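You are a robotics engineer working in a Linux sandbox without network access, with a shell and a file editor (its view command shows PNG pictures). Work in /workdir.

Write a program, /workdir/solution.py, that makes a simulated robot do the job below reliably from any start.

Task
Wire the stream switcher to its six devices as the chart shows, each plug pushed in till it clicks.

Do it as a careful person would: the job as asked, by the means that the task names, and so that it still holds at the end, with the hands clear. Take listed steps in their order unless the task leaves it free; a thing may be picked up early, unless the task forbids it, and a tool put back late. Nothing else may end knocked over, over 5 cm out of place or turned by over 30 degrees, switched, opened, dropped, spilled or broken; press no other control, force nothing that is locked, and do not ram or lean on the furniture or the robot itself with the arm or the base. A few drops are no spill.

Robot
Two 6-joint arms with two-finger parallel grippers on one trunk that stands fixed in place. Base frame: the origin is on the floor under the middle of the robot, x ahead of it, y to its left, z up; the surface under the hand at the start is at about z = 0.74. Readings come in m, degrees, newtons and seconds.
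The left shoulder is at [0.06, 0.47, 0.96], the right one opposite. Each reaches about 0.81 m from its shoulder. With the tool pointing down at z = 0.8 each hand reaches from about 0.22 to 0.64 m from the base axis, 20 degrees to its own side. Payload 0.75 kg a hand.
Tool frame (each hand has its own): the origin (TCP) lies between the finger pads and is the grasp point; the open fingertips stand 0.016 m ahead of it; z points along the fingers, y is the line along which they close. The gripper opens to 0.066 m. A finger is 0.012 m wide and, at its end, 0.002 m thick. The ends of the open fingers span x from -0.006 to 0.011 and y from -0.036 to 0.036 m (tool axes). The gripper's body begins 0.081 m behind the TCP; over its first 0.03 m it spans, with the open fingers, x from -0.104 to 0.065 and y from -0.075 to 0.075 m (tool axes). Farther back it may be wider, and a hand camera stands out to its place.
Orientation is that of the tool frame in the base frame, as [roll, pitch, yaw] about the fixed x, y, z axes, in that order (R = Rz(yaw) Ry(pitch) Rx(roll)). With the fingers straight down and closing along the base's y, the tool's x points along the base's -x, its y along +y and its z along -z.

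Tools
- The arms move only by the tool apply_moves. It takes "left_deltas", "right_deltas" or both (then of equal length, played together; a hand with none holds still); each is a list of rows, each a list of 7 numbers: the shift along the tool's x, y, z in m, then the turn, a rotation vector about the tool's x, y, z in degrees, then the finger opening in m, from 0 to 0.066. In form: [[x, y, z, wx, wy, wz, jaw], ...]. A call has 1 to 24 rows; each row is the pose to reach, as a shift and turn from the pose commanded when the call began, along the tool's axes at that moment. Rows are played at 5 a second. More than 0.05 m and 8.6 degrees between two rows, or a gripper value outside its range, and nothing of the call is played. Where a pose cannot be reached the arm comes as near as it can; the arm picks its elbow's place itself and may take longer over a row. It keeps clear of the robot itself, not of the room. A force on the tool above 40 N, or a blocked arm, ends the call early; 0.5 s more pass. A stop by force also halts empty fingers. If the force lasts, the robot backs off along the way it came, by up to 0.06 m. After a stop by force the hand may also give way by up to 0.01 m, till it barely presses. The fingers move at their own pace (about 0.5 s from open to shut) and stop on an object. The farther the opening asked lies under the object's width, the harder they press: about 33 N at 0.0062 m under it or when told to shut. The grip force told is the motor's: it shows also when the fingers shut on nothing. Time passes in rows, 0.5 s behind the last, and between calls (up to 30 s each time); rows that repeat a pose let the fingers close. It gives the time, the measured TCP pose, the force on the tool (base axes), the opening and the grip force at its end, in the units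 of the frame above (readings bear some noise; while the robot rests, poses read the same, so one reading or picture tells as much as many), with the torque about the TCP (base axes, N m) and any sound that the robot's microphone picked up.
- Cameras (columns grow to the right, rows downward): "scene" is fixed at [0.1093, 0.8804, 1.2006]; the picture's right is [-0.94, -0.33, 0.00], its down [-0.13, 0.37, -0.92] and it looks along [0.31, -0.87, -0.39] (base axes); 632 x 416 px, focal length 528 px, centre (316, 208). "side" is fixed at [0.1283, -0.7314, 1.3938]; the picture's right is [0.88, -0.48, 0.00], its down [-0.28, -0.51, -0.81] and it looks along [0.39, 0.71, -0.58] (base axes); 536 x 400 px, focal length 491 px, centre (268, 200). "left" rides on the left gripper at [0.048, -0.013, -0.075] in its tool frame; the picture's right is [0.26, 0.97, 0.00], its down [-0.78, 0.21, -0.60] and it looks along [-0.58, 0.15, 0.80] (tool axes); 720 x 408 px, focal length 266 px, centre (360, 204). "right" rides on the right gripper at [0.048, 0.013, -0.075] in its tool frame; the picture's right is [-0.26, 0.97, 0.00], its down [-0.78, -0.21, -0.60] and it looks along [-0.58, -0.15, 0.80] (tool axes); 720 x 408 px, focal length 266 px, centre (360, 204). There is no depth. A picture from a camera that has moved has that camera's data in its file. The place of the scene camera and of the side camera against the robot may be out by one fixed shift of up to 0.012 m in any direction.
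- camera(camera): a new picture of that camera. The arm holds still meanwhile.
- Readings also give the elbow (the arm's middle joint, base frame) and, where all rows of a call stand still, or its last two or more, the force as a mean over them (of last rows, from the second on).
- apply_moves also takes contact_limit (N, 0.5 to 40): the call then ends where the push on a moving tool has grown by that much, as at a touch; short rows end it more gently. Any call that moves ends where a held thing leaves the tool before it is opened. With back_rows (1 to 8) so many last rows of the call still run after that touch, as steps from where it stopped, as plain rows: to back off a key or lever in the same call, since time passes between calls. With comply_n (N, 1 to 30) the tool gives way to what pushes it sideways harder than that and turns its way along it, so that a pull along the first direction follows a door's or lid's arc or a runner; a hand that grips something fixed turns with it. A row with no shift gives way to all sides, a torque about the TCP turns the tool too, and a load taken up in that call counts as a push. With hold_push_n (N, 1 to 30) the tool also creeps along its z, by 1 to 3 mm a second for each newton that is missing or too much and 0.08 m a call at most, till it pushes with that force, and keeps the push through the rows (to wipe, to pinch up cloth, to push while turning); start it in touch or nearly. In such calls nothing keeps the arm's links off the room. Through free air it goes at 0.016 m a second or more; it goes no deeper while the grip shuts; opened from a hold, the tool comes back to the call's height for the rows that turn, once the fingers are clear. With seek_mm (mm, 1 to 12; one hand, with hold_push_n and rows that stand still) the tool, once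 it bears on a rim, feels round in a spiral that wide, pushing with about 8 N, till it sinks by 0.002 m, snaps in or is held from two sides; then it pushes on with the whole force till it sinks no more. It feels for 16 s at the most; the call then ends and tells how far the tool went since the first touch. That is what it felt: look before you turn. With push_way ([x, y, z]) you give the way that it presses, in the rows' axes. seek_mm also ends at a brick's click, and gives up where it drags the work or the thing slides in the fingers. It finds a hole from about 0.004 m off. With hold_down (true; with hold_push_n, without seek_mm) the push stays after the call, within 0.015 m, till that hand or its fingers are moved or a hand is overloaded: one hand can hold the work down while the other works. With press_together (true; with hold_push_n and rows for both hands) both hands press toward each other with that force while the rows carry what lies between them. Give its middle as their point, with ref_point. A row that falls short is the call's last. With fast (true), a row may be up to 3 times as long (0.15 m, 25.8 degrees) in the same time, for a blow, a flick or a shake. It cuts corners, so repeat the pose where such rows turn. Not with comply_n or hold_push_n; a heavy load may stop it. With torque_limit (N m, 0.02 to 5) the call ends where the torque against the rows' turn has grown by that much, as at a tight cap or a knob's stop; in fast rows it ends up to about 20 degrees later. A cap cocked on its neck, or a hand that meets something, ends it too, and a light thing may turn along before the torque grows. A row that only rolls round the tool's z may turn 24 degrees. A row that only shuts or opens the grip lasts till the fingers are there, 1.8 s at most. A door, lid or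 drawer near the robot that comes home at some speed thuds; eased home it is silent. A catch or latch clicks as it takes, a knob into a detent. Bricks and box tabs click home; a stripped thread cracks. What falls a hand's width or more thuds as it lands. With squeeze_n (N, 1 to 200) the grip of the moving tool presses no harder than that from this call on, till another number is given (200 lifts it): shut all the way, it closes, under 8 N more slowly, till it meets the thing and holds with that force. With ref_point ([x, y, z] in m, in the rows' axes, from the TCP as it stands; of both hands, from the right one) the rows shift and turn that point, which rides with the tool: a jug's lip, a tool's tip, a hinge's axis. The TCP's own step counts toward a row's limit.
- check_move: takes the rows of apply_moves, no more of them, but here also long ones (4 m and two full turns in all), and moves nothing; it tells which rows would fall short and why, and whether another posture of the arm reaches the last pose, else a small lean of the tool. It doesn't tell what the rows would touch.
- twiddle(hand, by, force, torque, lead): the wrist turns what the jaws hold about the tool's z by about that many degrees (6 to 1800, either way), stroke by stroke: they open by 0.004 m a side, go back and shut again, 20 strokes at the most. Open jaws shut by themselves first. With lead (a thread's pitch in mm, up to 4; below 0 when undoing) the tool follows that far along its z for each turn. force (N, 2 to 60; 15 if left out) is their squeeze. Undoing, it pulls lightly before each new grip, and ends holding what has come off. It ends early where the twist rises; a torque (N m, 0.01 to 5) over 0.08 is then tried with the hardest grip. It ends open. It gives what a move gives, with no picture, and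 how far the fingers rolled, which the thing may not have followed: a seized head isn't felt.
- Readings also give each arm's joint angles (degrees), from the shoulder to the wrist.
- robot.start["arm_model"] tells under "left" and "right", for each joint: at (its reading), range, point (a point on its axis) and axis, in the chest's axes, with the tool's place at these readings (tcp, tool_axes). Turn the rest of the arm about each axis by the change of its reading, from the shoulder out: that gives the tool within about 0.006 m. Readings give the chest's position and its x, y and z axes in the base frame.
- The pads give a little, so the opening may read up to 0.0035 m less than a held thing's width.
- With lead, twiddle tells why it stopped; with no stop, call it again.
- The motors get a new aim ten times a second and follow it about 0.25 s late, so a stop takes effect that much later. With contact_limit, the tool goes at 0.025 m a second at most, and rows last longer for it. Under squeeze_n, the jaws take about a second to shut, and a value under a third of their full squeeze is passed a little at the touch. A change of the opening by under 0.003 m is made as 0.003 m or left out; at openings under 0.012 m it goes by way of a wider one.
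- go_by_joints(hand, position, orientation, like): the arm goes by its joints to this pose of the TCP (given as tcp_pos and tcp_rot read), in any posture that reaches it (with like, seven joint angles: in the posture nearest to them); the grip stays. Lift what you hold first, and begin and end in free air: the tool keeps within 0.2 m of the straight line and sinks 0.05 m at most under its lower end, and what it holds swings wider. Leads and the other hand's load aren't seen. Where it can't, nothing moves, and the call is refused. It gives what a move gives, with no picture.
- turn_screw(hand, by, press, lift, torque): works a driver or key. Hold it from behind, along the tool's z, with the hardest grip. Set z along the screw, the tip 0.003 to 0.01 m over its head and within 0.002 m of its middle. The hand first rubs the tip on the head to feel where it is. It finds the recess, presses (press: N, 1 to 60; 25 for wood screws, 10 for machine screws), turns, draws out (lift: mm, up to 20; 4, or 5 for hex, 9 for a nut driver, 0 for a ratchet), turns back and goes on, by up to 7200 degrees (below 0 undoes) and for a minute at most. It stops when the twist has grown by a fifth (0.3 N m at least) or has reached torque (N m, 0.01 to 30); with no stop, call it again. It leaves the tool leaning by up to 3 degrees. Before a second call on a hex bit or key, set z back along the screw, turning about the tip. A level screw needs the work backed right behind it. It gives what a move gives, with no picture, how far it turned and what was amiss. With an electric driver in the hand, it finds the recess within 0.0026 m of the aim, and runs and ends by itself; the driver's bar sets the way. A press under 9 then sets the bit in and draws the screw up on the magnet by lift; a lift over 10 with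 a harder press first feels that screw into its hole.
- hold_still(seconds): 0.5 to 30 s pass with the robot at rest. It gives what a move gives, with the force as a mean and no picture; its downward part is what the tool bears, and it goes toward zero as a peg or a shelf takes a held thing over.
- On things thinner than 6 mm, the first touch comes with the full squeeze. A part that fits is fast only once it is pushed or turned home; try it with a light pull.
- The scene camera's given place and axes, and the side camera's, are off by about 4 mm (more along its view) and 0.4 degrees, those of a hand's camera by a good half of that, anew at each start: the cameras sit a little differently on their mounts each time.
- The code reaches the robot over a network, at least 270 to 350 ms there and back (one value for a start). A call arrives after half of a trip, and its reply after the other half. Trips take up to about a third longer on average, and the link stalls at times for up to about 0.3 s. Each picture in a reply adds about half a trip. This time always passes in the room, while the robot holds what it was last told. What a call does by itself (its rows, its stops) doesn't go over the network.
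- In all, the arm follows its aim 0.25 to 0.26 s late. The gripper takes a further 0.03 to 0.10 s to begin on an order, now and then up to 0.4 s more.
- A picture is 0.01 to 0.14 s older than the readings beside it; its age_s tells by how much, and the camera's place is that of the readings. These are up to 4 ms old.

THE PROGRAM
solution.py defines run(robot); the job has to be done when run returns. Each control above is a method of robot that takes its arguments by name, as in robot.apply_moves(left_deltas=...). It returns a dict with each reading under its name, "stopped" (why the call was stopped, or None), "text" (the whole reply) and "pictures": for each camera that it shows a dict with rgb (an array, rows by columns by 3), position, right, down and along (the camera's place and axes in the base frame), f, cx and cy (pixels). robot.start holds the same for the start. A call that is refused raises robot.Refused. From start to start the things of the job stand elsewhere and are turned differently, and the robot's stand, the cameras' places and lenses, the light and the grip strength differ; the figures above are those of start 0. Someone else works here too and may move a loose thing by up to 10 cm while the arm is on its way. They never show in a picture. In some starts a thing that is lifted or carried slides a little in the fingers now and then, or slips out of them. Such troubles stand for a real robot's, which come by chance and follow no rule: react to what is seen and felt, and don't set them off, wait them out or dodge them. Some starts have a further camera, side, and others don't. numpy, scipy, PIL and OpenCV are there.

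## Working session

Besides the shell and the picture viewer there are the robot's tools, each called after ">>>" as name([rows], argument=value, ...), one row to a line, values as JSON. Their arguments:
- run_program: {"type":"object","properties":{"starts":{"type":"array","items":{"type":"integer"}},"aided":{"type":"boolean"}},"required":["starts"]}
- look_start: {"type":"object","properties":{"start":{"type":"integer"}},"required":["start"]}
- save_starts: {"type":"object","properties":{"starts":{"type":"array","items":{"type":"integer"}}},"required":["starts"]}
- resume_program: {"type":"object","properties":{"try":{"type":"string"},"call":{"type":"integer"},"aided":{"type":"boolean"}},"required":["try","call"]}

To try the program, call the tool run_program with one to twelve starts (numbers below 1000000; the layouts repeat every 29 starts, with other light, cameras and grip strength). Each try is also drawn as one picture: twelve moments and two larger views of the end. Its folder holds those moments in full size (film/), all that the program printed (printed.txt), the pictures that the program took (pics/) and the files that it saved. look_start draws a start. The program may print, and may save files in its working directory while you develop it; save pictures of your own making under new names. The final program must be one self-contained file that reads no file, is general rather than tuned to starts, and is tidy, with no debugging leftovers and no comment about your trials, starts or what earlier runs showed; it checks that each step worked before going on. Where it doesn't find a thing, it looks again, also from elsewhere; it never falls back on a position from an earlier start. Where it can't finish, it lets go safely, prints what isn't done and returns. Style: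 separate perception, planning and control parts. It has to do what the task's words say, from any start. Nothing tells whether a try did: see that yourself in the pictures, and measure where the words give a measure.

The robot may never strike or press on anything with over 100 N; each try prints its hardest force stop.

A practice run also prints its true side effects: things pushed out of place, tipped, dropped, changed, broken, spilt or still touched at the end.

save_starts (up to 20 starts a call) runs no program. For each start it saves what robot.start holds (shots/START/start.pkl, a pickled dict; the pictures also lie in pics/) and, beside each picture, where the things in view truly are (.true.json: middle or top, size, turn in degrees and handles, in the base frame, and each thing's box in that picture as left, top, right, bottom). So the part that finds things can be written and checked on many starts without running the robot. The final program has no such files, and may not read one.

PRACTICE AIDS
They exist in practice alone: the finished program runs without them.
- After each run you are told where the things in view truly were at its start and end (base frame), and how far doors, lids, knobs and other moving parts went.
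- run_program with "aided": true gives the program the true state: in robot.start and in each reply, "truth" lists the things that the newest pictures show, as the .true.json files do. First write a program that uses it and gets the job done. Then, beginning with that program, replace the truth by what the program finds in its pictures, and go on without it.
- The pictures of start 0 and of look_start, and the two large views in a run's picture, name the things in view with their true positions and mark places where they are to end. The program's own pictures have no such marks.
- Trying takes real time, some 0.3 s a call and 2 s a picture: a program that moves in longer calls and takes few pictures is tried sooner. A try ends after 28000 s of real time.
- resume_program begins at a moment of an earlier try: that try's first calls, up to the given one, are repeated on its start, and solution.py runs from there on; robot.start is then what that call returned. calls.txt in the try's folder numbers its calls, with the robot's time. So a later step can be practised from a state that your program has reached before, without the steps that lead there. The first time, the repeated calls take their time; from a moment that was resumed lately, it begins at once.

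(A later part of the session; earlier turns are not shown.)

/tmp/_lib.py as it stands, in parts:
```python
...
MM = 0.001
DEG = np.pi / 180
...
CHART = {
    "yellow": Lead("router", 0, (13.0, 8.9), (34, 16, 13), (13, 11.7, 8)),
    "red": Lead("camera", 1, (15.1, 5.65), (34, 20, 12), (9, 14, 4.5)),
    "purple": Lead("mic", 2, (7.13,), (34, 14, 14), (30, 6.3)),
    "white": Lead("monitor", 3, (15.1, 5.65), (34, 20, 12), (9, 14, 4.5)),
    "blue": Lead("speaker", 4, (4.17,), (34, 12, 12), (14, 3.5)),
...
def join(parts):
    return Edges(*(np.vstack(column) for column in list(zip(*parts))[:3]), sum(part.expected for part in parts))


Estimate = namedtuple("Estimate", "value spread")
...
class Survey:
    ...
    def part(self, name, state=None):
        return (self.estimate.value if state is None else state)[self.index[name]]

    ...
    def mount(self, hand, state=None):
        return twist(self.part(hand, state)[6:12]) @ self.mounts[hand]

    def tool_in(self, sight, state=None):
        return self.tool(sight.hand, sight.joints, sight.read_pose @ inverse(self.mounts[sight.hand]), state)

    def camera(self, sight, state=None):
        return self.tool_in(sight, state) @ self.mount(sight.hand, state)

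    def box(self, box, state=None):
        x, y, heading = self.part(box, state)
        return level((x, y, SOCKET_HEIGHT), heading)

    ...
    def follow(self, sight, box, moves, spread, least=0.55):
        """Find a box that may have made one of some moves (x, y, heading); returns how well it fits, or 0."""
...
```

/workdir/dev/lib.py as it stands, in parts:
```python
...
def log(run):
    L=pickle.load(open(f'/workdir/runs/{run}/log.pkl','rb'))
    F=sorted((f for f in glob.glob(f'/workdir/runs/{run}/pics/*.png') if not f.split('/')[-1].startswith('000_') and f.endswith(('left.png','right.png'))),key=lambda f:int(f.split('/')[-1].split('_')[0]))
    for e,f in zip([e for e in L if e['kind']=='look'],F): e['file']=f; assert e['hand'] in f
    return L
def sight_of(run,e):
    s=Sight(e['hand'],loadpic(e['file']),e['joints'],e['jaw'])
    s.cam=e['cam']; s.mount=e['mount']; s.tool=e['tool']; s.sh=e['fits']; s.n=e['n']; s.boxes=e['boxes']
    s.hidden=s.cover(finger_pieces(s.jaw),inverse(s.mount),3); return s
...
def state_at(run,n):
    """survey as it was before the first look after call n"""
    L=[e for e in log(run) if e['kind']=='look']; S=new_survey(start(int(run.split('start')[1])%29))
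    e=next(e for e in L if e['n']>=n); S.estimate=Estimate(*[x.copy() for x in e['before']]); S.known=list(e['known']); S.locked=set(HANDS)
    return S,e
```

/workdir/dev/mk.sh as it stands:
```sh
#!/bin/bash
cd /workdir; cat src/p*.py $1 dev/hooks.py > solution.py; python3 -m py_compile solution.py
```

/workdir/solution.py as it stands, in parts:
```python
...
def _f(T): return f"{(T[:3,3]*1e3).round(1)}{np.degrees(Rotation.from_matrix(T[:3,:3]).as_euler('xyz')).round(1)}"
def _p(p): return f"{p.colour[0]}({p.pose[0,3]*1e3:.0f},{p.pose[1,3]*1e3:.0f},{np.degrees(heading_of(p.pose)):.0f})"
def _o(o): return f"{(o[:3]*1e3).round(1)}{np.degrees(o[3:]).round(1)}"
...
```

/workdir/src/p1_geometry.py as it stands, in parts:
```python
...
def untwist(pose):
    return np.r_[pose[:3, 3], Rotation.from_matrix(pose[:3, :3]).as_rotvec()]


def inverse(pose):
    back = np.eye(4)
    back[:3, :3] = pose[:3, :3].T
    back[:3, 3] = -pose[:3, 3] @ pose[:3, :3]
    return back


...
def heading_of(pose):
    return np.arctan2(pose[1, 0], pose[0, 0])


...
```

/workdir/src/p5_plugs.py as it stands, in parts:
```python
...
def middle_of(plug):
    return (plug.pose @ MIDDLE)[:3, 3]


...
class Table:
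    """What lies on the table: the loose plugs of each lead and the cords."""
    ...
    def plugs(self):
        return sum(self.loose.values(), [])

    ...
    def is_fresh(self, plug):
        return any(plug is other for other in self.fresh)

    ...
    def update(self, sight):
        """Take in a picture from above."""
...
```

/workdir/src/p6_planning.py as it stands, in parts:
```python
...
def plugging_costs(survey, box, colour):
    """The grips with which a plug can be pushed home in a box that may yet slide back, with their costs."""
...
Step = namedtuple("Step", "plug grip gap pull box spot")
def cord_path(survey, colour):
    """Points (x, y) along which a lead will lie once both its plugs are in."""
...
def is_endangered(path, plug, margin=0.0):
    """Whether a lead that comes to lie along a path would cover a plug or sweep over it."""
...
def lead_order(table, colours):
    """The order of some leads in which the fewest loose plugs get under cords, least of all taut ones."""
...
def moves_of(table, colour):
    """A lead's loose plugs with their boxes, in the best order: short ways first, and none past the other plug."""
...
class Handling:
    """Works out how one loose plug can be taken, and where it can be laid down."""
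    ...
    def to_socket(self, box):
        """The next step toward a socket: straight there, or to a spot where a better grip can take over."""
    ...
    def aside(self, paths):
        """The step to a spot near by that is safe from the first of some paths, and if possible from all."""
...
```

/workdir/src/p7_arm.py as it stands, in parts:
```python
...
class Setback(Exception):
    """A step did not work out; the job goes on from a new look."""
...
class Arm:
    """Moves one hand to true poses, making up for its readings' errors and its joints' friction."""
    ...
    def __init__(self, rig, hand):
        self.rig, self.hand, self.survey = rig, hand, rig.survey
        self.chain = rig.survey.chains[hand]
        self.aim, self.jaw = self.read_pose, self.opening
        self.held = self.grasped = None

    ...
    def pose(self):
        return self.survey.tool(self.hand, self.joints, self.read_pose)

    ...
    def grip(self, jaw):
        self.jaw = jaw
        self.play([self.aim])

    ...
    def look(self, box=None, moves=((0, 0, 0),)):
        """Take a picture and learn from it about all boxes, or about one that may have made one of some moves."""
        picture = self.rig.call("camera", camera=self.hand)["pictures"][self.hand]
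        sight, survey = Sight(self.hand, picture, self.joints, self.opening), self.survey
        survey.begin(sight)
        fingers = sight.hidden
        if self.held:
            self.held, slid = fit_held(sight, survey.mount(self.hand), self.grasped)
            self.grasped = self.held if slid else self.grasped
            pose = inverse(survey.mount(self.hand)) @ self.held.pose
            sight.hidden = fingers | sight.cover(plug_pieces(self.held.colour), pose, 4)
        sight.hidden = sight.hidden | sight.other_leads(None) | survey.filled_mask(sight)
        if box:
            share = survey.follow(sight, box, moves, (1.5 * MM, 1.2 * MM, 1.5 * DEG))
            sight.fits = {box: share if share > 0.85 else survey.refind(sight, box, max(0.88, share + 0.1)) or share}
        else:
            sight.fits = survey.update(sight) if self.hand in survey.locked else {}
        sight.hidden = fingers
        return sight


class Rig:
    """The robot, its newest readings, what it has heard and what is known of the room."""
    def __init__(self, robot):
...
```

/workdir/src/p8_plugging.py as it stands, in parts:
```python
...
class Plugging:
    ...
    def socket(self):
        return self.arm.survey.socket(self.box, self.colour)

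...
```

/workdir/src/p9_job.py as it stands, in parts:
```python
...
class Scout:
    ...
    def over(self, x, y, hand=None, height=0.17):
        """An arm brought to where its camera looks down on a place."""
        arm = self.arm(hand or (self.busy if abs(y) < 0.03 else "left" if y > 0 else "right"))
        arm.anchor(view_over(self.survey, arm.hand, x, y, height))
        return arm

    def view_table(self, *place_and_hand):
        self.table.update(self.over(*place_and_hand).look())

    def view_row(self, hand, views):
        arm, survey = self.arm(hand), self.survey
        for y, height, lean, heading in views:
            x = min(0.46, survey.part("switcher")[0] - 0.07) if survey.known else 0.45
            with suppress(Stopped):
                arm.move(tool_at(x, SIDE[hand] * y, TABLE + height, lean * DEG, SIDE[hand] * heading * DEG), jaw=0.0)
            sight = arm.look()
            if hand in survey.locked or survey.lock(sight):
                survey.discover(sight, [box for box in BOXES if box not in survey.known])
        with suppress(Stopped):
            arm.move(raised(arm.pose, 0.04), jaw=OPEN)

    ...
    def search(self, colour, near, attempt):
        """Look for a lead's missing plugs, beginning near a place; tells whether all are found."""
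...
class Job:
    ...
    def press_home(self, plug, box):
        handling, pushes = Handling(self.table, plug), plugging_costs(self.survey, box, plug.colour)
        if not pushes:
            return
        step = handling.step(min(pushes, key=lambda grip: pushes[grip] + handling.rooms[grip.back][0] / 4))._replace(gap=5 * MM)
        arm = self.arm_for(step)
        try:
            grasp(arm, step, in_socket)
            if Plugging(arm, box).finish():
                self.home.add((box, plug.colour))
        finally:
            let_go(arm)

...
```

```bash
cd /workdir && python3 - <<'E'
def edit(f,*pairs):
    s=open(f).read()
    for a,b in pairs:
        assert s.count(a)==1,(f,s.count(a),a)
        s=s.replace(a,b)
    open(f,'w').write(s)
edit('src/p7_arm.py',('''            share = survey.follow(sight, box, moves, (1.5 * MM, 1.2 * MM, 1.5 * DEG))
''','''            travel = np.abs(moves).max()
            share = survey.follow(sight, box, moves, (0.8 * MM + travel / 6, 0.5 * MM + travel / 6, 0.4 * DEG + 5 * travel))
'''))
edit('src/p9_job.py',('''    def view_table(self, *place_and_hand):
        self.table.update(self.over(*place_and_hand).look())
''','''    def view_table(self, x, y, hand=None, height=0.17):
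        self.table.update(self.over(x, y, hand, height).look())
'''),('''        handling, pushes = Handling(self.table, plug), plugging_costs(self.survey, box, plug.colour)
        if not pushes:
            return
        step = handling.step(min(pushes, key=lambda grip: pushes[grip] + handling.rooms[grip.back][0] / 4))._replace(gap=5 * MM)
''','''        pushes = plugging_costs(self.survey, box, plug.colour)
        if not pushes:
            return
        step = Step(plug, min(pushes, key=pushes.get), 5 * MM, 0, box, None)
'''))
E
cat > dev/hooks.py <<'E'

# ---- dev hooks
import pickle as _pk, traceback as _tb, time as _time
_LOG = []; _N = [0]
np.set_printoptions(precision=4, suppress=True, linewidth=200)
_DBG = open('dbg.txt', 'w')
def dbg(*a): print(*a, file=_DBG, flush=True)
def _f(T): return f"{(T[:3,3]*1e3).round(1)}{np.degrees(Rotation.from_matrix(T[:3,:3]).as_euler('xyz')).round(1)}"
def _p(p): return f"{p.colour[0]}({p.pose[0,3]*1e3:.0f},{p.pose[1,3]*1e3:.0f},{np.degrees(heading_of(p.pose)):.0f})"
def _o(o): return f"{(o[:3]*1e3).round(1)}{np.degrees(o[3:]).round(1)}"
def _wrap(owner, name, before=None, after=None):
    old = owner[name] if isinstance(owner, dict) else getattr(owner, name)
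    def new(*a, **k):
        if before: before(*a, **k)
        r = old(*a, **k)
        if after: after(r, *a, **k)
        return r
    owner.__setitem__(name, new) if isinstance(owner, dict) else setattr(owner, name, new)
def _sb(self, m): Exception.__init__(self, m); dbg('!!', f'#{_N[0]}', str(m)[:90])
Setback.__init__ = _sb
def _step(job, r): dbg(f"== #{_N[0]} {r.box or ('spot' if r.spot else 'drag')} {_p(r.plug)} z{middle_of(r.plug)[2]*1e3:.0f} s{r.plug.share:.2f} {r.grip.hand[0]} lean{np.degrees(r.grip.lean):.0f} back{r.grip.back*1e3:.0f} gap{r.gap*1e3:.0f} pull{r.pull*1e3:.0f} {_p(r.spot) if r.spot else ''}")
_wrap(Job, 'arm_for', _step)
_wrap(Job, 'work_on', lambda j, c, later: dbg('  map', ' '.join(_p(p) + ('*' if j.table.is_fresh(p) else '') for p in j.table.plugs()), '|', c, ''.join(x[0] for x in later)))
_wrap(Scout, 'search', None, lambda r, s, c, *a: dbg('!!', f'#{_N[0]}', 'search', c, r))
_wrap(Scout, 'look_round', None, lambda r, s: dbg('boxes', {b: (s.survey.part(b) * [1e3, 1e3, 57.3]).round().tolist() for b in s.survey.known}))
_wrap(Plugging, 'line_up', None, lambda r, s, w: dbg(f"   lined h{w[2]*1e3:.1f} {_o(s.offset)}"))
_wrap(Plugging, 'press', None, lambda r, s, o, f, *a: dbg(f"    push ff{f} {_o(s.offset)} u{(s.unseen*1e3).round(1)}"))
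_wrap(Plugging, 'run', None, lambda r, s: s.clicked or dbg('!!', f'#{_N[0]}', 'left in', _o(s.offset)))
_wrap(Handling, 'to_socket', None, lambda r, s, b: r or dbg('!!', f'#{_N[0]}', 'no route', _p(s.plug), len(s.picks)))
_wrap(Handling, 'aside', None, lambda r, s, b: r or dbg('!!', f'#{_N[0]}', 'no aside', _p(s.plug)))
_wrap(globals(), 'lies_over', None, lambda r, *a: r and dbg('!!', f'#{_N[0]}', 'lies over'))
def _last(): return [e for e in _LOG if e['kind'] == 'look'][-1]
def _seat(r, S, s, b, c):
    if r[0]: _last()['plugs'].append((c, inverse(S.camera(s)) @ r[0].pose))
    dbg('?? ', f'#{_N[0]}', b[:3], c[0], f"{_o(untwist(inverse(S.socket(b, c)) @ r[0].pose))} s{r[0].share:.2f} seen{r[0].seen:.2f}" if r[0] else 'none', 'OPEN' if r[1] else '')
_wrap(globals(), 'seat_of', None, _seat)
def _sp(p, arm, old): _last()['plugs'].append((p.colour, inverse(_last()['cam']) @ p.pose)); dbg(f"    sight {_f(p.pose)} s{p.share:.2f} seen{p.seen:.2f} b{p.blur:.2f} from {_f(old.pose)}")
_wrap(globals(), 'sight_plug', None, _sp)
def _gr(p, s, m, t, old): _last()['plugs'].append((p.colour, inverse(m) @ p.pose)); _last()['grasp'] = tuple(old); dbg(f"    grasped {_f(p.pose)} s{p.share:.2f} b{p.blur:.2f} sd{np.sqrt(p.doubt[4,4])/DEG:.1f} from {_f(inverse(t) @ old.pose)}")
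_wrap(globals(), 'fit_grasped', None, _gr)
_call = Rig.call
def _lcall(self, control, **a):
    _N[0] += 1
    try: r = _call(self, control, **a)
    except self.robot.Refused as e: dbg('!! refused', control, str(e)[:200]); raise
    if control == 'camera':
        if r.get('heard'): dbg('!! heard in camera', r['heard'])
        return r
    extra = [l for l in r['text'].split('\n') if not l.startswith(('left_', 'right_', 'chest', 'time', 'left joints allow', 'right joints allow', 'stops so far', 'stopped in'))]
    _LOG.append(dict(kind='call', n=_N[0], control=control, args=a, reply={k: v for k, v in r.items() if k not in ('pictures',)},
                     aim={h: x.aim for h, x in self.arms.items()}, pose={h: x.pose for h, x in self.arms.items()}))
    h = a.get('hand') or ('left' if 'left_deltas' in a else 'right')
    dbg(f"  #{_N[0]} t{r['time']:.0f} {h[0]}{control[0]} {(self.arms[h].pose[:3, 3]*1e3).round(1)} F{r[h+'_contact_force']} w{r[h+'_gripper_width']*1e3:.1f} {'STOP ' + r['stopped'][15:130] if r['stopped'] else ''} {str(extra)[:200] if extra else ''}")
    return r
Rig.call = _lcall
_look = Arm.look
def _llook(self, *a):
    before = Estimate(*[x.copy() for x in self.rig.survey.estimate]); was = self.grasped
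    s = _look(self, *a); S = self.rig.survey; s.n = _N[0]
    _LOG.append(dict(kind='look', n=_N[0], hand=s.hand, joints=s.joints, jaw=s.jaw, cam=S.camera(s), mount=S.mount(s.hand), tool=S.tool_in(s), fits=s.fits,
                     boxes={b: S.box(b) for b in S.known}, before=tuple(before), known=list(S.known), filled=set(S.filled), plugs=[], args=a))
    if self.held: _LOG[-1]['plugs'].append((self.held.colour, inverse(S.mount(s.hand)) @ self.held.pose)); _LOG[-1]['held'] = tuple(self.held); _LOG[-1]['was'] = tuple(was)
    dbg(f"  look {s.n}", {k[:3]: round(float(v), 2) for k, v in s.fits.items()}, (S.part(a[0]) * [1e3, 1e3, 57.3]).round(1) if a else '',
        f"held {_f(self.held.pose)} s{self.held.share:.2f} b{self.held.blur:.2f}{' slid' if self.held is self.grasped else ''}" if self.held else '')
    return s
Arm.look = _llook
def _upd(r, self, s):
    e = _last(); e['scan'] = True
    e['plugs'] += [(p.colour, inverse(e['cam']) @ p.pose) for p in self.plugs() if self.is_fresh(p)]
_wrap(Table, 'update', None, _upd)
_run = run
def run(robot):
    t = _time.time()
    try: _run(robot)
    except Exception: dbg(_tb.format_exc()); print("EXC", _tb.format_exc()[-300:])
    finally: _pk.dump(_LOG, open('log.pkl', 'wb')); dbg('real', round(_time.time() - t), 'cpu', round(_time.process_time()), 'calls', _N[0])
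E
cat > dev/sum.sh <<'E'
#!/bin/bash
# summary of runs; -b: only lines with trouble
python3 - "$@" <<'P'
import sys,re,glob,os
args=sys.argv[1:]; brief='-b' in args
for pat in [a for a in args if a!='-b']:
  for d in sorted(glob.glob(f'/workdir/runs/{pat}*' if '_' not in pat else f'/workdir/runs/{pat}')):
    out=[]; line=''; gaps=[]; real=''
    for l in open(d+'/dbg.txt'):
        l=l.rstrip()
        if l.startswith('=='): out.append(line); line=l[3:].replace(' s1.00','').replace(' gap7','').replace(' pull0','').replace(' back18','').replace(' lean31','')+'|'
        elif l.startswith('   lined'): line+=' '+l.split()[1].replace('.0','').replace('-0','0')
        elif 'snap' in l or 'heard: click' in l: m=re.search(r'F\[(.*?)\]',l); line+=' SNAP'+(f"{sum(float(x)**2 for x in m.group(1).split(','))**.5:.0f}" if m else '')
        elif 'pop' in l or 'thud' in l: line+=' POP' if 'pop' in l else ' THUD'
        elif l.startswith('!!'): line+=' '+re.sub(r"stopped in row \d+ \(\w+ hand\): ",'STOP ',l)[:62]
        elif l.startswith('??'):
            m=re.search(r'#(\d+) (\w+) (\w) \[ *(-?[\d.]+)',l)
            gaps.append(f"{m.group(3)}{m.group(4)}" if m else '('+' '.join(l.split()[1:])+')')
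        elif l.startswith(('real','Traceback')): real+=' '+l
    out.append(line)
    print('#####',os.path.basename(d),f"snaps {sum(o.count('SNAP') for o in out)} steps {len(out)-1}",real)
    for o in out:
        if o and (not brief or '!!' in o or 'POP' in o or 'THUD' in o or o.count(' h')>1 or 'drag' in o): print(o)
    print('  gaps',' '.join(gaps))
P
E
dev/mk.sh && cd dev && cat > t23.py <<'E'
from lib import *
# offline check of planning on logged scans
for run in sys.argv[1:]:
    L=[e for e in log(run) if e['kind']=='look' and e.get('scan')]
    S,e=state_at(run,41); T=Table(S); t=time.time()
    for e in [e for e in L if e['n']<42]:
        s=sight_of(run,e); S.camera=lambda sight,state=None: sight.cam; T.update(s)
    print(run,time.time()-t,S.part('switcher'))
    P=lambda p: f"{p.colour[0]}({p.pose[0,3]*1e3:.0f},{p.pose[1,3]*1e3:.0f},{np.degrees(heading_of(p.pose)):.0f})"
    print(' '.join(P(p) for p in T.plugs()))
    order=lead_order(T,list(CHART)); print(order)
    for k,c in enumerate(order):
        paths=[cord_path(S,x) for x in order[k:]]
        for p in T.plugs():
            if p.colour in order[k+1:] and is_endangered(paths[0],p):
                t=time.time(); st=Handling(T,p).aside(paths[:order.index(p.colour)-k]); print('  ',c,'endangers',P(p),st and (st.grip.hand,round(st.grip.lean/DEG),P(st.spot)),round(time.time()-t,1))
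        p,b=moves_of(T,c)[0]; t=time.time(); st=Handling(T,p).to_socket(b); print(c,P(p),b,st and (st.grip.hand,round(st.grip.lean/DEG),st.grip.back,st.box,st.spot and P(st.spot)),round(time.time()-t,1))
E
python3 t23.py 014_start0 014_start17
```

```text
014_start0 4.274620771408081 [ 0.5529  0.0307 -0.0214]
y(502,319,-3) y(497,251,-2) r(484,3,-2) r(481,-66,-3) p(492,367,15) p(472,436,16) w(473,189,3) w(463,101,3) b(487,-370,-8) b(496,-300,-9) g(520,-194,-5) g(526,-124,-6)
('white', 'purple', 'yellow', 'red', 'blue', 'green')
   white endangers r(484,3,-2) ('right', 31, 'r(527,-32,0)') 0.2
   white endangers g(520,-194,-5) ('right', 31, 'g(508,-204,0)') 0.3
white w(463,101,3) monitor ('left', 31, 0.018000000000000002, None, 'w(433,39,0)') 1.0
purple p(492,367,15) switcher ('left', 31, 0.018000000000000002, 'switcher', None) 0.7
yellow y(497,251,-2) switcher ('left', 31, 0.018000000000000002, 'switcher', None) 0.8
red r(484,3,-2) camera ('left', 31, 0.018000000000000002, 'camera', None) 0.6
blue b(496,-300,-9) switcher ('right', 31, 0.018000000000000002, 'switcher', None) 0.7
green g(526,-124,-6) switcher ('right', 31, 0.018000000000000002, 'switcher', None) 0.6
014_start17 3.8218960762023926 [0.5391 0.0349 0.0681]
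y(507,303,14) y(522,234,13) r(444,-43,11) r(437,31,11) p(448,440,-9) p(437,370,-10) w(505,108,6) w(495,179,7) b(439,-244,3) b(441,-314,2) g(440,-134,-24) g(411,-199,-24)
('white', 'purple', 'yellow', 'red', 'blue', 'green')
   white endangers g(440,-134,-24) ('right', 31, 'g(509,-127,0)') 0.3
white w(505,108,6) monitor ('left', 31, 0.018000000000000002, None, 'w(396,59,0)') 1.0
   purple endangers y(522,234,13) ('left', 31, 'y(502,254,0)') 0.2
purple p(437,370,-10) switcher ('left', 16, 0.018000000000000002, 'switcher', None) 0.6
yellow y(522,234,13) switcher ('left', 31, 0.018000000000000002, 'switcher', None) 0.6
red r(437,31,11) camera ('left', 28, 0.018000000000000002, 'camera', None) 0.6
   blue endangers g(411,-199,-24) ('right', 31, 'g(522,-192,0)') 0.4
blue b(441,-314,2) speaker ('right', 34, 0.018000000000000002, 'speaker', None) 0.7
green g(440,-134,-24) switcher ('right', 31, 0.018000000000000002, 'switcher', None) 0.7
```

>>> run_program(starts=[0,17,4,9,13,20,24,27])

```text
start 0: the program ran to its end; ended at 2170 s after 1497 calls; force stops 8, the hardest at 45 N; side effects: none; picture: runs/015_start0/film.png
truly, at the start (base frame, m): yellow lead middle [0.346, 0.283, 0.744]; yellow plug middle [0.47, 0.308, 0.746], turned -94.0 degrees; yellow plug middle [0.465, 0.238, 0.746], turned -94.0 degrees; red lead middle [0.343, -0.02, 0.743]; red plug middle [0.464, 0.012, 0.746], turned -92.0 degrees; red plug middle [0.462, -0.058, 0.746], turned -92.0 degrees; purple lead middle [0.334, 0.357, 0.744]; purple plug middle [0.452, 0.421, 0.747], turned -76.0 degrees; purple plug middle [0.469, 0.353, 0.747], turned -77.0 degrees; white lead middle [0.319, 0.136, 0.743]; white plug middle [0.437, 0.177, 0.746], turned -87.0 degrees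; white plug middle [0.441, 0.107, 0.746], turned -87.0 degrees; blue lead middle [0.36, -0.312, 0.743]; blue plug middle [0.485, -0.29, 0.746], turned -96.0 degrees; blue plug middle [0.477, -0.36, 0.746], turned -96.0 degrees; green lead middle [0.388, -0.141, 0.743]
truly, at the end (base frame, m): yellow lead middle [0.436, 0.334, 0.751]; yellow plug middle [0.547, 0.452, 0.764], turned -93.0 degrees; yellow plug middle [0.536, 0.218, 0.764], turned -119.0 degrees; red lead middle [0.403, 0.254, 0.755]; red plug middle [0.535, 0.365, 0.765], turned -102.0 degrees; red plug middle [0.443, 0.078, 0.75], turned -112.0 degrees; purple lead middle [0.448, 0.302, 0.756]; purple plug middle [0.532, 0.287, 0.764], turned -114.0 degrees; purple plug middle [0.502, 0.141, 0.764], turned -119.0 degrees; white lead middle [0.417, -0.025, 0.752]; white plug middle [0.472, 0.108, 0.763], turned -114.0 degrees; white plug middle [0.546, -0.162, 0.764], turned -97.0 degrees; blue lead middle [0.391, -0.206, 0.749]; blue plug middle [0.396, -0.025, 0.748], turned -15.0 degrees; blue plug middle [0.55, -0.275, 0.764], turned -90.0 degrees; green lead middle [0.348, -0.101, 0.743]
Not done: the red lead is not clicked into the switcher.
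Not done: the blue lead is not clicked into the switcher.
Not done: the green lead is not clicked into the switcher.
Not done: the green lead is not clicked into the power.

start 17: the program ran to its end; ended at 2317 s after 1733 calls; force stops 4, the hardest at 40 N; side effects: none; picture: runs/015_start17/film.png
truly, at the start (base frame, m): yellow lead middle [0.378, 0.236, 0.743]; yellow plug middle [0.489, 0.296, 0.746], turned -78.0 degrees; yellow plug middle [0.504, 0.227, 0.746], turned -78.0 degrees; red lead middle [0.304, -0.03, 0.743]; red plug middle [0.416, 0.025, 0.746], turned -80.0 degrees; red plug middle [0.428, -0.044, 0.746], turned -80.0 degrees; purple lead middle [0.306, 0.425, 0.743]; purple plug middle [0.44, 0.438, 0.747], turned -99.0 degrees; purple plug middle [0.428, 0.369, 0.747], turned -99.0 degrees; white lead middle [0.36, 0.123, 0.743]; white plug middle [0.474, 0.173, 0.746], turned -83.0 degrees; white plug middle [0.483, 0.104, 0.746], turned -83.0 degrees; blue lead middle [0.306, -0.283, 0.743]; blue plug middle [0.426, -0.243, 0.746], turned -87.0 degrees; blue plug middle [0.43, -0.313, 0.746], turned -87.0 degrees; green lead middle [0.303, -0.107, 0.745]
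truly, at the end (base frame, m): yellow lead middle [0.442, 0.295, 0.751]; yellow plug middle [0.549, 0.435, 0.764], turned -89.0 degrees; yellow plug middle [0.534, 0.15, 0.764], turned -91.0 degrees; red lead middle [0.427, 0.222, 0.751]; red plug middle [0.542, 0.33, 0.764], turned -89.0 degrees; red plug middle [0.532, 0.108, 0.764], turned -91.0 degrees; purple lead middle [0.439, 0.11, 0.751]; purple plug middle [0.557, 0.229, 0.764], turned -89.0 degrees; purple plug middle [0.543, 0.066, 0.764], turned -90.0 degrees; white lead middle [0.426, -0.064, 0.752]; white plug middle [0.532, 0.024, 0.764], turned -90.0 degrees; white plug middle [0.547, -0.165, 0.764], turned -91.0 degrees; blue lead middle [0.435, -0.149, 0.75]; blue plug middle [0.535, -0.019, 0.764], turned -89.0 degrees; blue plug middle [0.549, -0.274, 0.764], turned -91.0 degrees; green lead middle [0.455, -0.229, 0.753]
Not done: the yellow lead is not clicked into the router.

start 4: the program ran to its end; ended at 996 s after 778 calls; force stops 1, the hardest at 40 N; side effects: stream purple lead a on the floor; stream purple lead b on the floor; picture: runs/015_start4/film.png
truly, at the start (base frame, m): yellow lead middle [0.326, 0.286, 0.743]; yellow plug middle [0.45, 0.311, 0.746], turned -94.0 degrees; yellow plug middle [0.445, 0.241, 0.746], turned -94.0 degrees; red lead middle [0.332, -0.037, 0.743]; red plug middle [0.454, -0.028, 0.746], turned -100.0 degrees; red plug middle [0.444, -0.094, 0.746], turned -106.0 degrees; purple lead middle [0.37, 0.485, 0.743]; purple plug middle [0.5, 0.453, 0.747], turned -119.0 degrees; purple plug middle [0.467, 0.392, 0.747], turned -119.0 degrees; white lead middle [0.331, 0.082, 0.743]; white plug middle [0.458, 0.115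, 0.746], turned -87.0 degrees; white plug middle [0.443, 0.043, 0.746], turned -91.0 degrees; blue lead middle [0.314, -0.329, 0.743]; blue plug middle [0.438, -0.305, 0.746], turned -95.0 degrees; blue plug middle [0.432, -0.374, 0.746], turned -95.0 degrees; green lead middle [0.385, -0.183, 0.743]
truly, at the end (base frame, m): yellow lead middle [0.447, 0.286, 0.75]; yellow plug middle [0.549, 0.434, 0.764], turned -89.0 degrees; yellow plug middle [0.534, 0.134, 0.764], turned -91.0 degrees; red lead middle [0.429, 0.21, 0.75]; red plug middle [0.542, 0.329, 0.764], turned -89.0 degrees; red plug middle [0.532, 0.093, 0.764], turned -91.0 degrees; purple lead middle [0.467, 0.697, 0.006]; purple plug middle [0.587, 0.76, 0.007], turned 116.0 degrees; purple plug middle [0.555, 0.605, 0.008], turned 46.0 degrees; white lead middle [0.424, -0.079, 0.75]; white plug middle [0.532, 0.007, 0.763], turned -89.0 degrees; white plug middle [0.547, -0.165, 0.764], turned -91.0 degrees; blue lead middle [0.438, -0.175, 0.753]; blue plug middle [0.534, -0.034, 0.764], turned -89.0 degrees; blue plug middle [0.549, -0.275, 0.764], turned -90.0 degrees; green lead middle [0.442, -0.218, 0.753]
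Not done: the purple lead is not clicked into the switcher.
Not done: the purple lead is not clicked into the mic.

start 9: the program ran to its end; ended at 1137 s after 842 calls; force stops 1, the hardest at 40 N; side effects: none; picture: runs/015_start9/film.png
truly, at the start (base frame, m): yellow lead middle [0.382, 0.248, 0.743]; yellow plug middle [0.501, 0.29, 0.746], turned -86.0 degrees; yellow plug middle [0.505, 0.22, 0.746], turned -87.0 degrees; red lead middle [0.338, -0.068, 0.744]; red plug middle [0.454, -0.023, 0.746], turned -82.0 degrees; red plug middle [0.458, -0.084, 0.746], turned -81.0 degrees; purple lead middle [0.335, 0.411, 0.743]; purple plug middle [0.463, 0.451, 0.747], turned -88.0 degrees; purple plug middle [0.466, 0.381, 0.747], turned -88.0 degrees; white lead middle [0.36, 0.022, 0.743]; white plug middle [0.454, 0.104, 0.746], turned -65.0 degrees; white plug middle [0.483, 0.041, 0.746], turned -65.0 degrees; blue lead middle [0.259, -0.253, 0.742]; blue plug middle [0.384, -0.27, 0.746], turned -114.0 degrees; blue plug middle [0.356, -0.334, 0.746], turned -114.0 degrees; green lead middle [0.348, -0.143, 0.745]
truly, at the end (base frame, m): yellow lead middle [0.448, 0.299, 0.753]; yellow plug middle [0.549, 0.45, 0.763], turned -90.0 degrees; yellow plug middle [0.534, 0.146, 0.764], turned -90.0 degrees; red lead middle [0.427, 0.223, 0.75]; red plug middle [0.542, 0.329, 0.764], turned -87.0 degrees; red plug middle [0.532, 0.105, 0.764], turned -94.0 degrees; purple lead middle [0.424, 0.15, 0.752]; purple plug middle [0.558, 0.23, 0.764], turned -90.0 degrees; purple plug middle [0.542, 0.062, 0.764], turned -90.0 degrees; white lead middle [0.425, -0.077, 0.752]; white plug middle [0.532, 0.02, 0.764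], turned -90.0 degrees; white plug middle [0.547, -0.165, 0.764], turned -90.0 degrees; blue lead middle [0.435, -0.153, 0.75]; blue plug middle [0.535, -0.022, 0.764], turned -89.0 degrees; blue plug middle [0.55, -0.275, 0.764], turned -91.0 degrees; green lead middle [0.444, -0.216, 0.753]

start 13: the program ran to its end; ended at 2458 s after 1850 calls; force stops 0; side effects: none; picture: runs/015_start13/film.png
truly, at the start (base frame, m): yellow lead middle [0.39, 0.124, 0.743]; yellow plug middle [0.499, 0.186, 0.746], turned -76.0 degrees; yellow plug middle [0.516, 0.118, 0.746], turned -75.0 degrees; red lead middle [0.346, -0.107, 0.743]; red plug middle [0.467, -0.072, 0.746], turned -90.0 degrees; red plug middle [0.464, -0.143, 0.746], turned -89.0 degrees; purple lead middle [0.307, 0.341, 0.743]; purple plug middle [0.441, 0.331, 0.747], turned -109.0 degrees; purple plug middle [0.418, 0.265, 0.747], turned -109.0 degrees; white lead middle [0.326, 0.074, 0.744]; white plug middle [0.449, 0.074, 0.746], turned -108.0 degrees; white plug middle [0.432, 0.005, 0.746], turned -107.0 degrees; blue lead middle [0.294, -0.35, 0.743]; blue plug middle [0.419, -0.372, 0.746], turned -116.0 degrees; blue plug middle [0.388, -0.435, 0.746], turned -116.0 degrees; green lead middle [0.358, -0.204, 0.744]
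truly, at the end (base frame, m): yellow lead middle [0.454, 0.199, 0.751]; yellow plug middle [0.549, 0.357, 0.764], turned -87.0 degrees; yellow plug middle [0.534, 0.036, 0.764], turned -93.0 degrees; red lead middle [0.427, -0.107, 0.754]; red plug middle [0.507, -0.023, 0.76], turned 137.0 degrees; red plug middle [0.498, -0.019, 0.747], turned 108.0 degrees; purple lead middle [0.424, 0.041, 0.751]; purple plug middle [0.556, 0.13, 0.764], turned -90.0 degrees; purple plug middle [0.542, -0.05, 0.764], turned -89.0 degrees; white lead middle [0.425, -0.169, 0.75]; white plug middle [0.532, -0.092, 0.763], turned -90.0 degrees; white plug middle [0.545, -0.265, 0.763], turned -91.0 degrees; blue lead middle [0.433, -0.25, 0.753]; blue plug middle [0.535, -0.133, 0.764], turned -90.0 degrees; blue plug middle [0.55, -0.374, 0.764], turned -91.0 degrees; green lead middle [0.44, -0.323, 0.751]
Not done: the red lead is not clicked into the switcher.
Not done: the red lead is not clicked into the camera.

start 20: the program ran to its end; ended at 1149 s after 924 calls; force stops 0; side effects: none; picture: runs/015_start20/film.png
truly, at the start (base frame, m): yellow lead middle [0.31, 0.13, 0.743]; yellow plug middle [0.399, 0.219, 0.746], turned -60.0 degrees; yellow plug middle [0.434, 0.158, 0.746], turned -61.0 degrees; red lead middle [0.266, -0.098, 0.743]; red plug middle [0.366, -0.023, 0.746], turned -69.0 degrees; red plug middle [0.391, -0.089, 0.746], turned -69.0 degrees; purple lead middle [0.32, 0.397, 0.743]; purple plug middle [0.455, 0.396, 0.747], turned -105.0 degrees; purple plug middle [0.436, 0.328, 0.747], turned -105.0 degrees; white lead middle [0.287, 0.014, 0.743]; white plug middle [0.381, 0.091, 0.746], turned -64.0 degrees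; white plug middle [0.412, 0.033, 0.746], turned -69.0 degrees; blue lead middle [0.298, -0.275, 0.744]; blue plug middle [0.42, -0.311, 0.746], turned -123.0 degrees; blue plug middle [0.382, -0.37, 0.746], turned -123.0 degrees; green lead middle [0.261, -0.214, 0.743]
truly, at the end (base frame, m): yellow lead middle [0.394, 0.241, 0.75]; yellow plug middle [0.499, 0.384, 0.764], turned -89.0 degrees; yellow plug middle [0.484, 0.096, 0.764], turned -91.0 degrees; red lead middle [0.377, 0.167, 0.752]; red plug middle [0.492, 0.278, 0.763], turned -86.0 degrees; red plug middle [0.482, 0.053, 0.764], turned -90.0 degrees; purple lead middle [0.373, 0.102, 0.752]; purple plug middle [0.506, 0.181, 0.764], turned -90.0 degrees; purple plug middle [0.493, 0.011, 0.764], turned -90.0 degrees; white lead middle [0.376, -0.125, 0.75]; white plug middle [0.482, -0.033, 0.764], turned -86.0 degrees; white plug middle [0.497, -0.214, 0.763], turned -91.0 degrees; blue lead middle [0.385, -0.205, 0.751]; blue plug middle [0.485, -0.073, 0.764], turned -89.0 degrees; blue plug middle [0.499, -0.325, 0.764], turned -90.0 degrees; green lead middle [0.395, -0.267, 0.751]

start 24: the program ran to its end; ended at 127 s after 83 calls; force stops 0; side effects: none; picture: runs/015_start24/film.png
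truly, at the start (base frame, m): yellow lead middle [0.303, 0.326, 0.743]; yellow plug middle [0.422, 0.37, 0.746], turned -85.0 degrees; yellow plug middle [0.427, 0.301, 0.746], turned -85.0 degrees; red lead middle [0.265, 0.07, 0.743]; red plug middle [0.387, 0.094, 0.746], turned -95.0 degrees; red plug middle [0.38, 0.024, 0.746], turned -95.0 degrees; purple lead middle [0.254, 0.473, 0.743]; purple plug middle [0.378, 0.525, 0.747], turned -82.0 degrees; purple plug middle [0.387, 0.455, 0.747], turned -83.0 degrees; white lead middle [0.301, 0.248, 0.745]; white plug middle [0.424, 0.229, 0.746], turned -116.0 degrees; white plug middle [0.394, 0.166, 0.746], turned -115.0 degrees; blue lead middle [0.296, -0.15, 0.743]; blue plug middle [0.418, -0.185, 0.746], turned -121.0 degrees; blue plug middle [0.381, -0.242, 0.746], turned -122.0 degrees; green lead middle [0.27, -0.161, 0.746]
truly, at the end (base frame, m): yellow lead middle [0.303, 0.326, 0.743]; yellow plug middle [0.422, 0.37, 0.746], turned -85.0 degrees; yellow plug middle [0.427, 0.301, 0.746], turned -85.0 degrees; red lead middle [0.265, 0.07, 0.743]; red plug middle [0.387, 0.094, 0.746], turned -95.0 degrees; red plug middle [0.38, 0.024, 0.746], turned -95.0 degrees; purple lead middle [0.254, 0.473, 0.743]; purple plug middle [0.378, 0.525, 0.747], turned -82.0 degrees; purple plug middle [0.387, 0.455, 0.747], turned -83.0 degrees; white lead middle [0.301, 0.248, 0.745]; white plug middle [0.424, 0.229, 0.746], turned -116.0 degrees; white plug middle [0.394, 0.166, 0.746], turned -115.0 degrees; blue lead middle [0.296, -0.15, 0.743]; blue plug middle [0.418, -0.185, 0.746], turned -121.0 degrees; blue plug middle [0.381, -0.242, 0.746], turned -122.0 degrees; green lead middle [0.27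, -0.161, 0.746]
Not done: the yellow lead is not clicked into the switcher.
Not done: the yellow lead is not clicked into the router.
Not done: the red lead is not clicked into the switcher.
Not done: the red lead is not clicked into the camera.
Not done: the purple lead is not clicked into the switcher.
Not done: the purple lead is not clicked into the mic.
Not done: the white lead is not clicked into the switcher.
Not done: the white lead is not clicked into the monitor.
Not done: the blue lead is not clicked into the switcher.
Not done: the blue lead is not clicked into the speaker.
Not done: the green lead is not clicked into the switcher.
Not done: the green lead is not clicked into the power.

start 27: the program ran to its end; ended at 978 s after 774 calls; force stops 0; side effects: none; picture: runs/015_start27/film.png
truly, at the start (base frame, m): yellow lead middle [0.337, 0.223, 0.744]; yellow plug middle [0.436, 0.301, 0.746], turned -66.0 degrees; yellow plug middle [0.464, 0.238, 0.746], turned -69.0 degrees; red lead middle [0.304, 0.003, 0.743]; red plug middle [0.427, 0.024, 0.746], turned -96.0 degrees; red plug middle [0.419, -0.046, 0.746], turned -96.0 degrees; purple lead middle [0.309, 0.331, 0.743]; purple plug middle [0.406, 0.425, 0.747], turned -61.0 degrees; purple plug middle [0.44, 0.363, 0.747], turned -61.0 degrees; white lead middle [0.346, 0.122, 0.743]; white plug middle [0.47, 0.139, 0.746], turned -99.0 degrees; white plug middle [0.459, 0.069, 0.746], turned -99.0 degrees; blue lead middle [0.262, -0.341, 0.742]; blue plug middle [0.352, -0.251, 0.746], turned -61.0 degrees; blue plug middle [0.386, -0.312, 0.746], turned -61.0 degrees; green lead middle [0.381, -0.236, 0.743]
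truly, at the end (base frame, m): yellow lead middle [0.444, 0.292, 0.751]; yellow plug middle [0.549, 0.438, 0.764], turned -88.0 degrees; yellow plug middle [0.534, 0.146, 0.764], turned -90.0 degrees; red lead middle [0.427, 0.219, 0.752]; red plug middle [0.542, 0.33, 0.763], turned -89.0 degrees; red plug middle [0.532, 0.104, 0.764], turned -90.0 degrees; purple lead middle [0.421, 0.15, 0.75]; purple plug middle [0.552, 0.223, 0.764], turned -89.0 degrees; purple plug middle [0.543, 0.062, 0.764], turned -90.0 degrees; white lead middle [0.425, -0.077, 0.75]; white plug middle [0.532, 0.019, 0.764], turned -89.0 degrees; white plug middle [0.547, -0.165, 0.764], turned -90.0 degrees; blue lead middle [0.435, -0.155, 0.752]; blue plug middle [0.535, -0.023, 0.764], turned -89.0 degrees; blue plug middle [0.55, -0.275, 0.764], turned -90.0 degrees; green lead middle [0.45, -0.224, 0.752]
```

```bash
cd /workdir; sort -k2 -n /tmp/mon.txt | tail -2; dev/sum.sh 015_start9 015_start20 015_start27 015_start4 015_start24; head -30 runs/015_start24/dbg.txt | cut -c1-150
```

```text
13:56:57 1109 2875 1.01 0.52 0.20 1/169 5062 17
14:21:59 1109 2875 0.70 0.44 0.32 3/163 5605 15
##### 015_start9 snaps 12 steps 20  real 1862 cpu 78 calls 842
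#39 spot w(468,112,25) z746 s0.97 l w(496,153,0)|
#63 camera r(462,-17,2) z745 l lean25| h0 SNAP16
#97 switcher r(426,19,-73) z746 l| !! #109 lies over !! #111 lies over !! #113 lies over h0 SNAP19
#147 speaker b(367,-339,-24) z745 r| h0 SNAP15
#185 switcher b(497,-226,1) z746 r gap2| h0 SNAP18
#235 switcher g(483,-138,-17) z746 r| h0 SNAP21
#274 power g(469,-212,-22) z747 r lean22| h0 SNAP14
#315 spot w(496,81,-3) z746 l back24 w(446,39,0)|
#338 spot w(450,27,-15) z748 s0.81 l w(446,27,0)|
#359 spot w(458,23,-16) z748 s0.83 l w(447,26,0)|
#381 spot w(455,26,-16) z745 s0.97 l w(447,26,0)|
#402 monitor w(456,15,-18) z747 s0.83 r back24| h0 !! #443 STOP the arm was blocked; the commanded pose is now th !! #443 left in [ 6.7  0.8 -2.7][-0.6  0.1 -0.2] !! #451 search white True
#451 monitor w(549,-167,-14) z746 r| h0 SNAP23
#490 switcher w(469,105,58) z744 s0.82 l pull8| h0 SNAP9
#524 spot y(516,222,3) z746 l y(503,185,0)|
#546 switcher p(468,383,4) z746 l lean34| h0 h0 !! #600 STOP the arm was blocked; the commanded pose is now th h-1 SNAP21
#638 mic p(438,381,67) z747 s0.93 l| h0 SNAP17
#689 switcher y(504,183,-3) z746 l| h0 SNAP22
#729 router y(512,293,5) z746 l lean19| h0 h0 !! #778 STOP the force on the tool passed its limit at 40 N (t !! #778 left in [8.9 4.6 0.8][ 0.3 -0.1  0.3]
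#784 router y(555,451,4) z763 l lean19 gap5| SNAP18
  gaps (#449 mon w none OPEN) y-4.6 y-0.8 r-1. p0.2 y-0.7 r-1.1 p-0.7 w-0.2 b-0.5 g-0.1 w-0.1 b-0.1 g-0.3
##### 015_start20 snaps 12 steps 16  real 2110 cpu 70 calls 924
#39 spot b(393,-375,-33) z746 r b(444,-354,0)|
#57 switcher g(389,-153,9) z747 r| !! #66 lies over !! #68 lies over !! #70 lies over h0 SNAP19
#99 power g(416,-238,-9) z747 r lean16| h0 h0 SNAP25
#166 monitor w(426,43,21) z746 s0.96 r| h0 h0 SNAP19
#236 switcher w(383,73,62) z746 s0.94 r| h0 SNAP17
#280 spot y(444,170,29) z747 l y(454,138,0)|
#299 switcher p(439,331,-14) z747 l lean16| !! #308 lies over h0 SNAP13
#346 mic p(411,308,62) z747 l| h0 SNAP21
#399 switcher y(455,141,15) z747 l| h0 SNAP24
#435 router y(409,230,29) z747 l lean19| h0 SNAP19
#476 camera r(381,-14,24) z746 l| h0 SNAP16
#515 switcher r(389,-59,-69) z746 s0.93 l back24 gap2 pull33| !! #528 the fingers do not hold the plug by its sides
#534 switcher r(409,-38,-72) z746 s0.80 l| !! #546 lies over !! #548 lies over !! #550 lies over h0 h0 h1 h-1 h1.9 h-1.9 !! #630 the plug does not go in
#639 switcher r(434,60,-39) z746 l lean25| h0 h0 h-1 h1 h-1.9 h1.9 SNAP22
#746 speaker b(431,-356,-29) z746 r lean34| h0 SNAP18
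#783 switcher b(460,-325,-47) z746 s0.88 r gap2 pull33| !! #798 lies over !! #800 lies over !! #802 lies over h0 h0 h1 h-1 h1.9 SNAP18
  gaps b-0. g-0.2 w-0.7 p-0.5 r-0. y0. p-0. r-1. y-0.6 w-0.5 b-0.3 g-0.9
##### 015_start27 snaps 12 steps 17  real 1690 cpu 80 calls 774
#39 spot r(441,-47,-5) z745 r r(515,-45,0)|
#63 spot g(485,-137,30) z746 r lean28 g(514,-121,0)|
#86 spot w(481,67,-8) z745 s0.96 l w(454,-11,0)|
#111 switcher w(490,138,15) z746 s0.96 l lean34| h0 SNAP23
#151 monitor w(471,-32,-9) z746 r| h0 h0 SNAP22
#200 spot y(481,244,21) z746 l y(494,273,0)|
#218 switcher p(449,367,30) z747 l| h0 !! #252 STOP the arm was blocked; the commanded pose is now th h0 SNAP23
#299 mic p(400,372,76) z747 s0.95 l| h0 h0 SNAP18
#374 switcher y(485,285,31) z746 l| h0 SNAP21
#414 router y(454,310,36) z746 l lean22| h0 SNAP20
#459 camera r(464,37,16) z746 l| h0 SNAP17
#498 switcher r(469,26,-62) z745 s0.98 l| !! #512 lies over !! #514 lies over !! #516 lies over h0 SNAP16
#547 spot b(401,-305,28) z746 r lean13 b(428,-315,0)|
#565 speaker b(428,-311,13) z746 r lean19| h0 SNAP25
#601 switcher b(345,-179,73) z746 r gap2| h0 SNAP27
#636 switcher g(514,-115,22) z746 r| !! #645 lies over !! #647 lies over !! #649 lies over h0 SNAP27
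#680 power g(529,-205,-7) z747 s0.97 r lean37| h0 SNAP17
  gaps g-0.7 b-0.1 w-0.4 g-0.1 b-0.3 w-0.2 p-0.9 r-0.2 y-0.1 p-0.1 r-0.6 y-0.7
##### 015_start4 snaps 10 steps 17  real 1657 cpu 82 calls 778
#39 spot r(472,-30,-10) z746 l r(491,-27,0)|
#65 monitor w(462,46,1) z744 s0.97 r lean34| h0 SNAP17
#107 switcher w(465,105,58) z745 s0.94 l lean28| !! #130 STOP the force on the tool passed its limit at 40 N (t
#143 spot r(492,-31,-4) z747 r r(497,-41,0)|
#164 switcher w(490,54,47) z744 s0.88 r lean40 back24| h0 h0 SNAP13
#216 switcher p(473,389,-28) z747 s0.98 l lean34| !! #225 lies over !! #237 something holds the plug off its socket THUD
#247 switcher y(461,241,-4) z747 l| h0 SNAP19
#284 router y(465,334,43) z747 l lean22| h0 SNAP16
#320 camera r(496,-44,-8) z746 l lean40| h0 SNAP16 !! #363 search red True
#363 switcher r(459,-37,-82) z747 l| !! #377 lies over !! #379 lies over !! #381 lies over h0 h0 SNAP15 !! #448 search purple False
#454 spot b(455,-307,-6) z746 r b(515,-305,0)|
#475 power g(504,-263,-20) z746 r lean25| !! #484 lies over !! #486 lies over !! #488 lies over h0 SNAP24
#518 switcher g(529,-189,24) z746 r lean28| !! #527 lies over !! #529 lies over !! #531 lies over h0 SNAP18
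#556 switcher b(514,-306,-5) z746 r| h0 h0 !! #596 the robot has let off the push !! #597 left in [ 8.8 -0.7  0.3][ 0.7 -0.1 -0.1]
#603 switcher b(545,-33,3) z763 s0.74 r gap5| !! #611 the fingers do not hold the plug by its sides
#617 switcher b(545,-33,2) z763 s0.75 r gap5| SNAP15
#642 speaker b(472,-415,-82) z746 r| h0 SNAP16 !! #709 search purple False !! #743 search purple False
  gaps b-7. b-7.6 b-0.5 g-0.1 b-1. w-0.4 g0.2 b-0.5 w-0.6 r-0.6 y-0. r-0.2 y-0.8
##### 015_start24 snaps 0 steps 0  real 151 cpu 11 calls 83
  gaps 
  #1 t2 lg [300.9 331.1 975.2] F[6.7, -2.2, 0.5] w66.1  
  look 2 {}  
  #3 t4 rg [ 299.3 -328.2  975.5] F[6.0, 5.0, 2.2] w66.1  
  look 4 {}  
  #5 t8 la [449.5  98.2 900.9] F[-6.9, 8.2, -0.5] w0.0  
  look 6 {}  
  #7 t11 la [409.2 208.1 902.2] F[5.7, -7.1, -1.8] w0.0  
  look 8 {'swi': 0.98, 'mon': 0.94}  
  #9 t14 la [413.6 330.6 903. ] F[7.5, -3.6, -1.6] w0.0  
  look 10 {'swi': 1.0, 'rou': 1.0, 'cam': 0.98, 'mic': 1.0}  
  #11 t16 la [413.2 217.4 861.3] F[-1.4, 1.7, 2.5] w0.0  
  look 12 {'swi': 0.99, 'mon': 0.85, 'cam': 1.0, 'mic': 1.0}  
  #13 t19 la [409.1 119.  850.4] F[-3.6, 7.1, 2.6] w0.0  
  look 14 {'swi': 1.0, 'mon': 1.0, 'rou': 1.0, 'cam': 1.0, 'mic': 0.98}  
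  #15 t21 la [410.  121.7 891.5] F[-0.7, 0.8, -4.5] w66.1  
  #16 t23 lg [338.6  63.  900.8] F[-6.6, 8.3, -0.8] w66.1  
  look 17 {'swi': 1.0, 'mon': 1.0}  
  #18 t26 lg [341.6 209.9 900.1] F[5.8, -6.7, -1.5] w66.1  
  look 19 {'swi': 1.0, 'mic': 0.98}  
  #20 t29 lg [341.9 359.8 903.5] F[6.2, -2.9, -0.4] w66.1  
  look 21 {'cam': 1.0, 'mic': 1.0}  
  #22 t32 lg [342.6 508.1 904.8] F[7.3, -0.9, 0.0] w66.1  
  look 23 {'rou': 1.0, 'cam': 1.0}  
  #24 t35 lg [296.4 333.2 970.2] F[1.1, 0.9, -4.5] w66.1  
  #25 t38 ra [416.  -98.9 900.7] F[-6.0, -8.8, -1.2] w0.0  
  look 26 {}  
  #27 t40 ra [ 416.4 -207.9  901.9] F[6.2, 6.9, -2.2] w0.0  
  look 28 {}  
  #29 t42 ra [ 415.2 -329.5  901.9] F[7.8, 3.5, -1.8] w0.0  
  look 30 {}  
```

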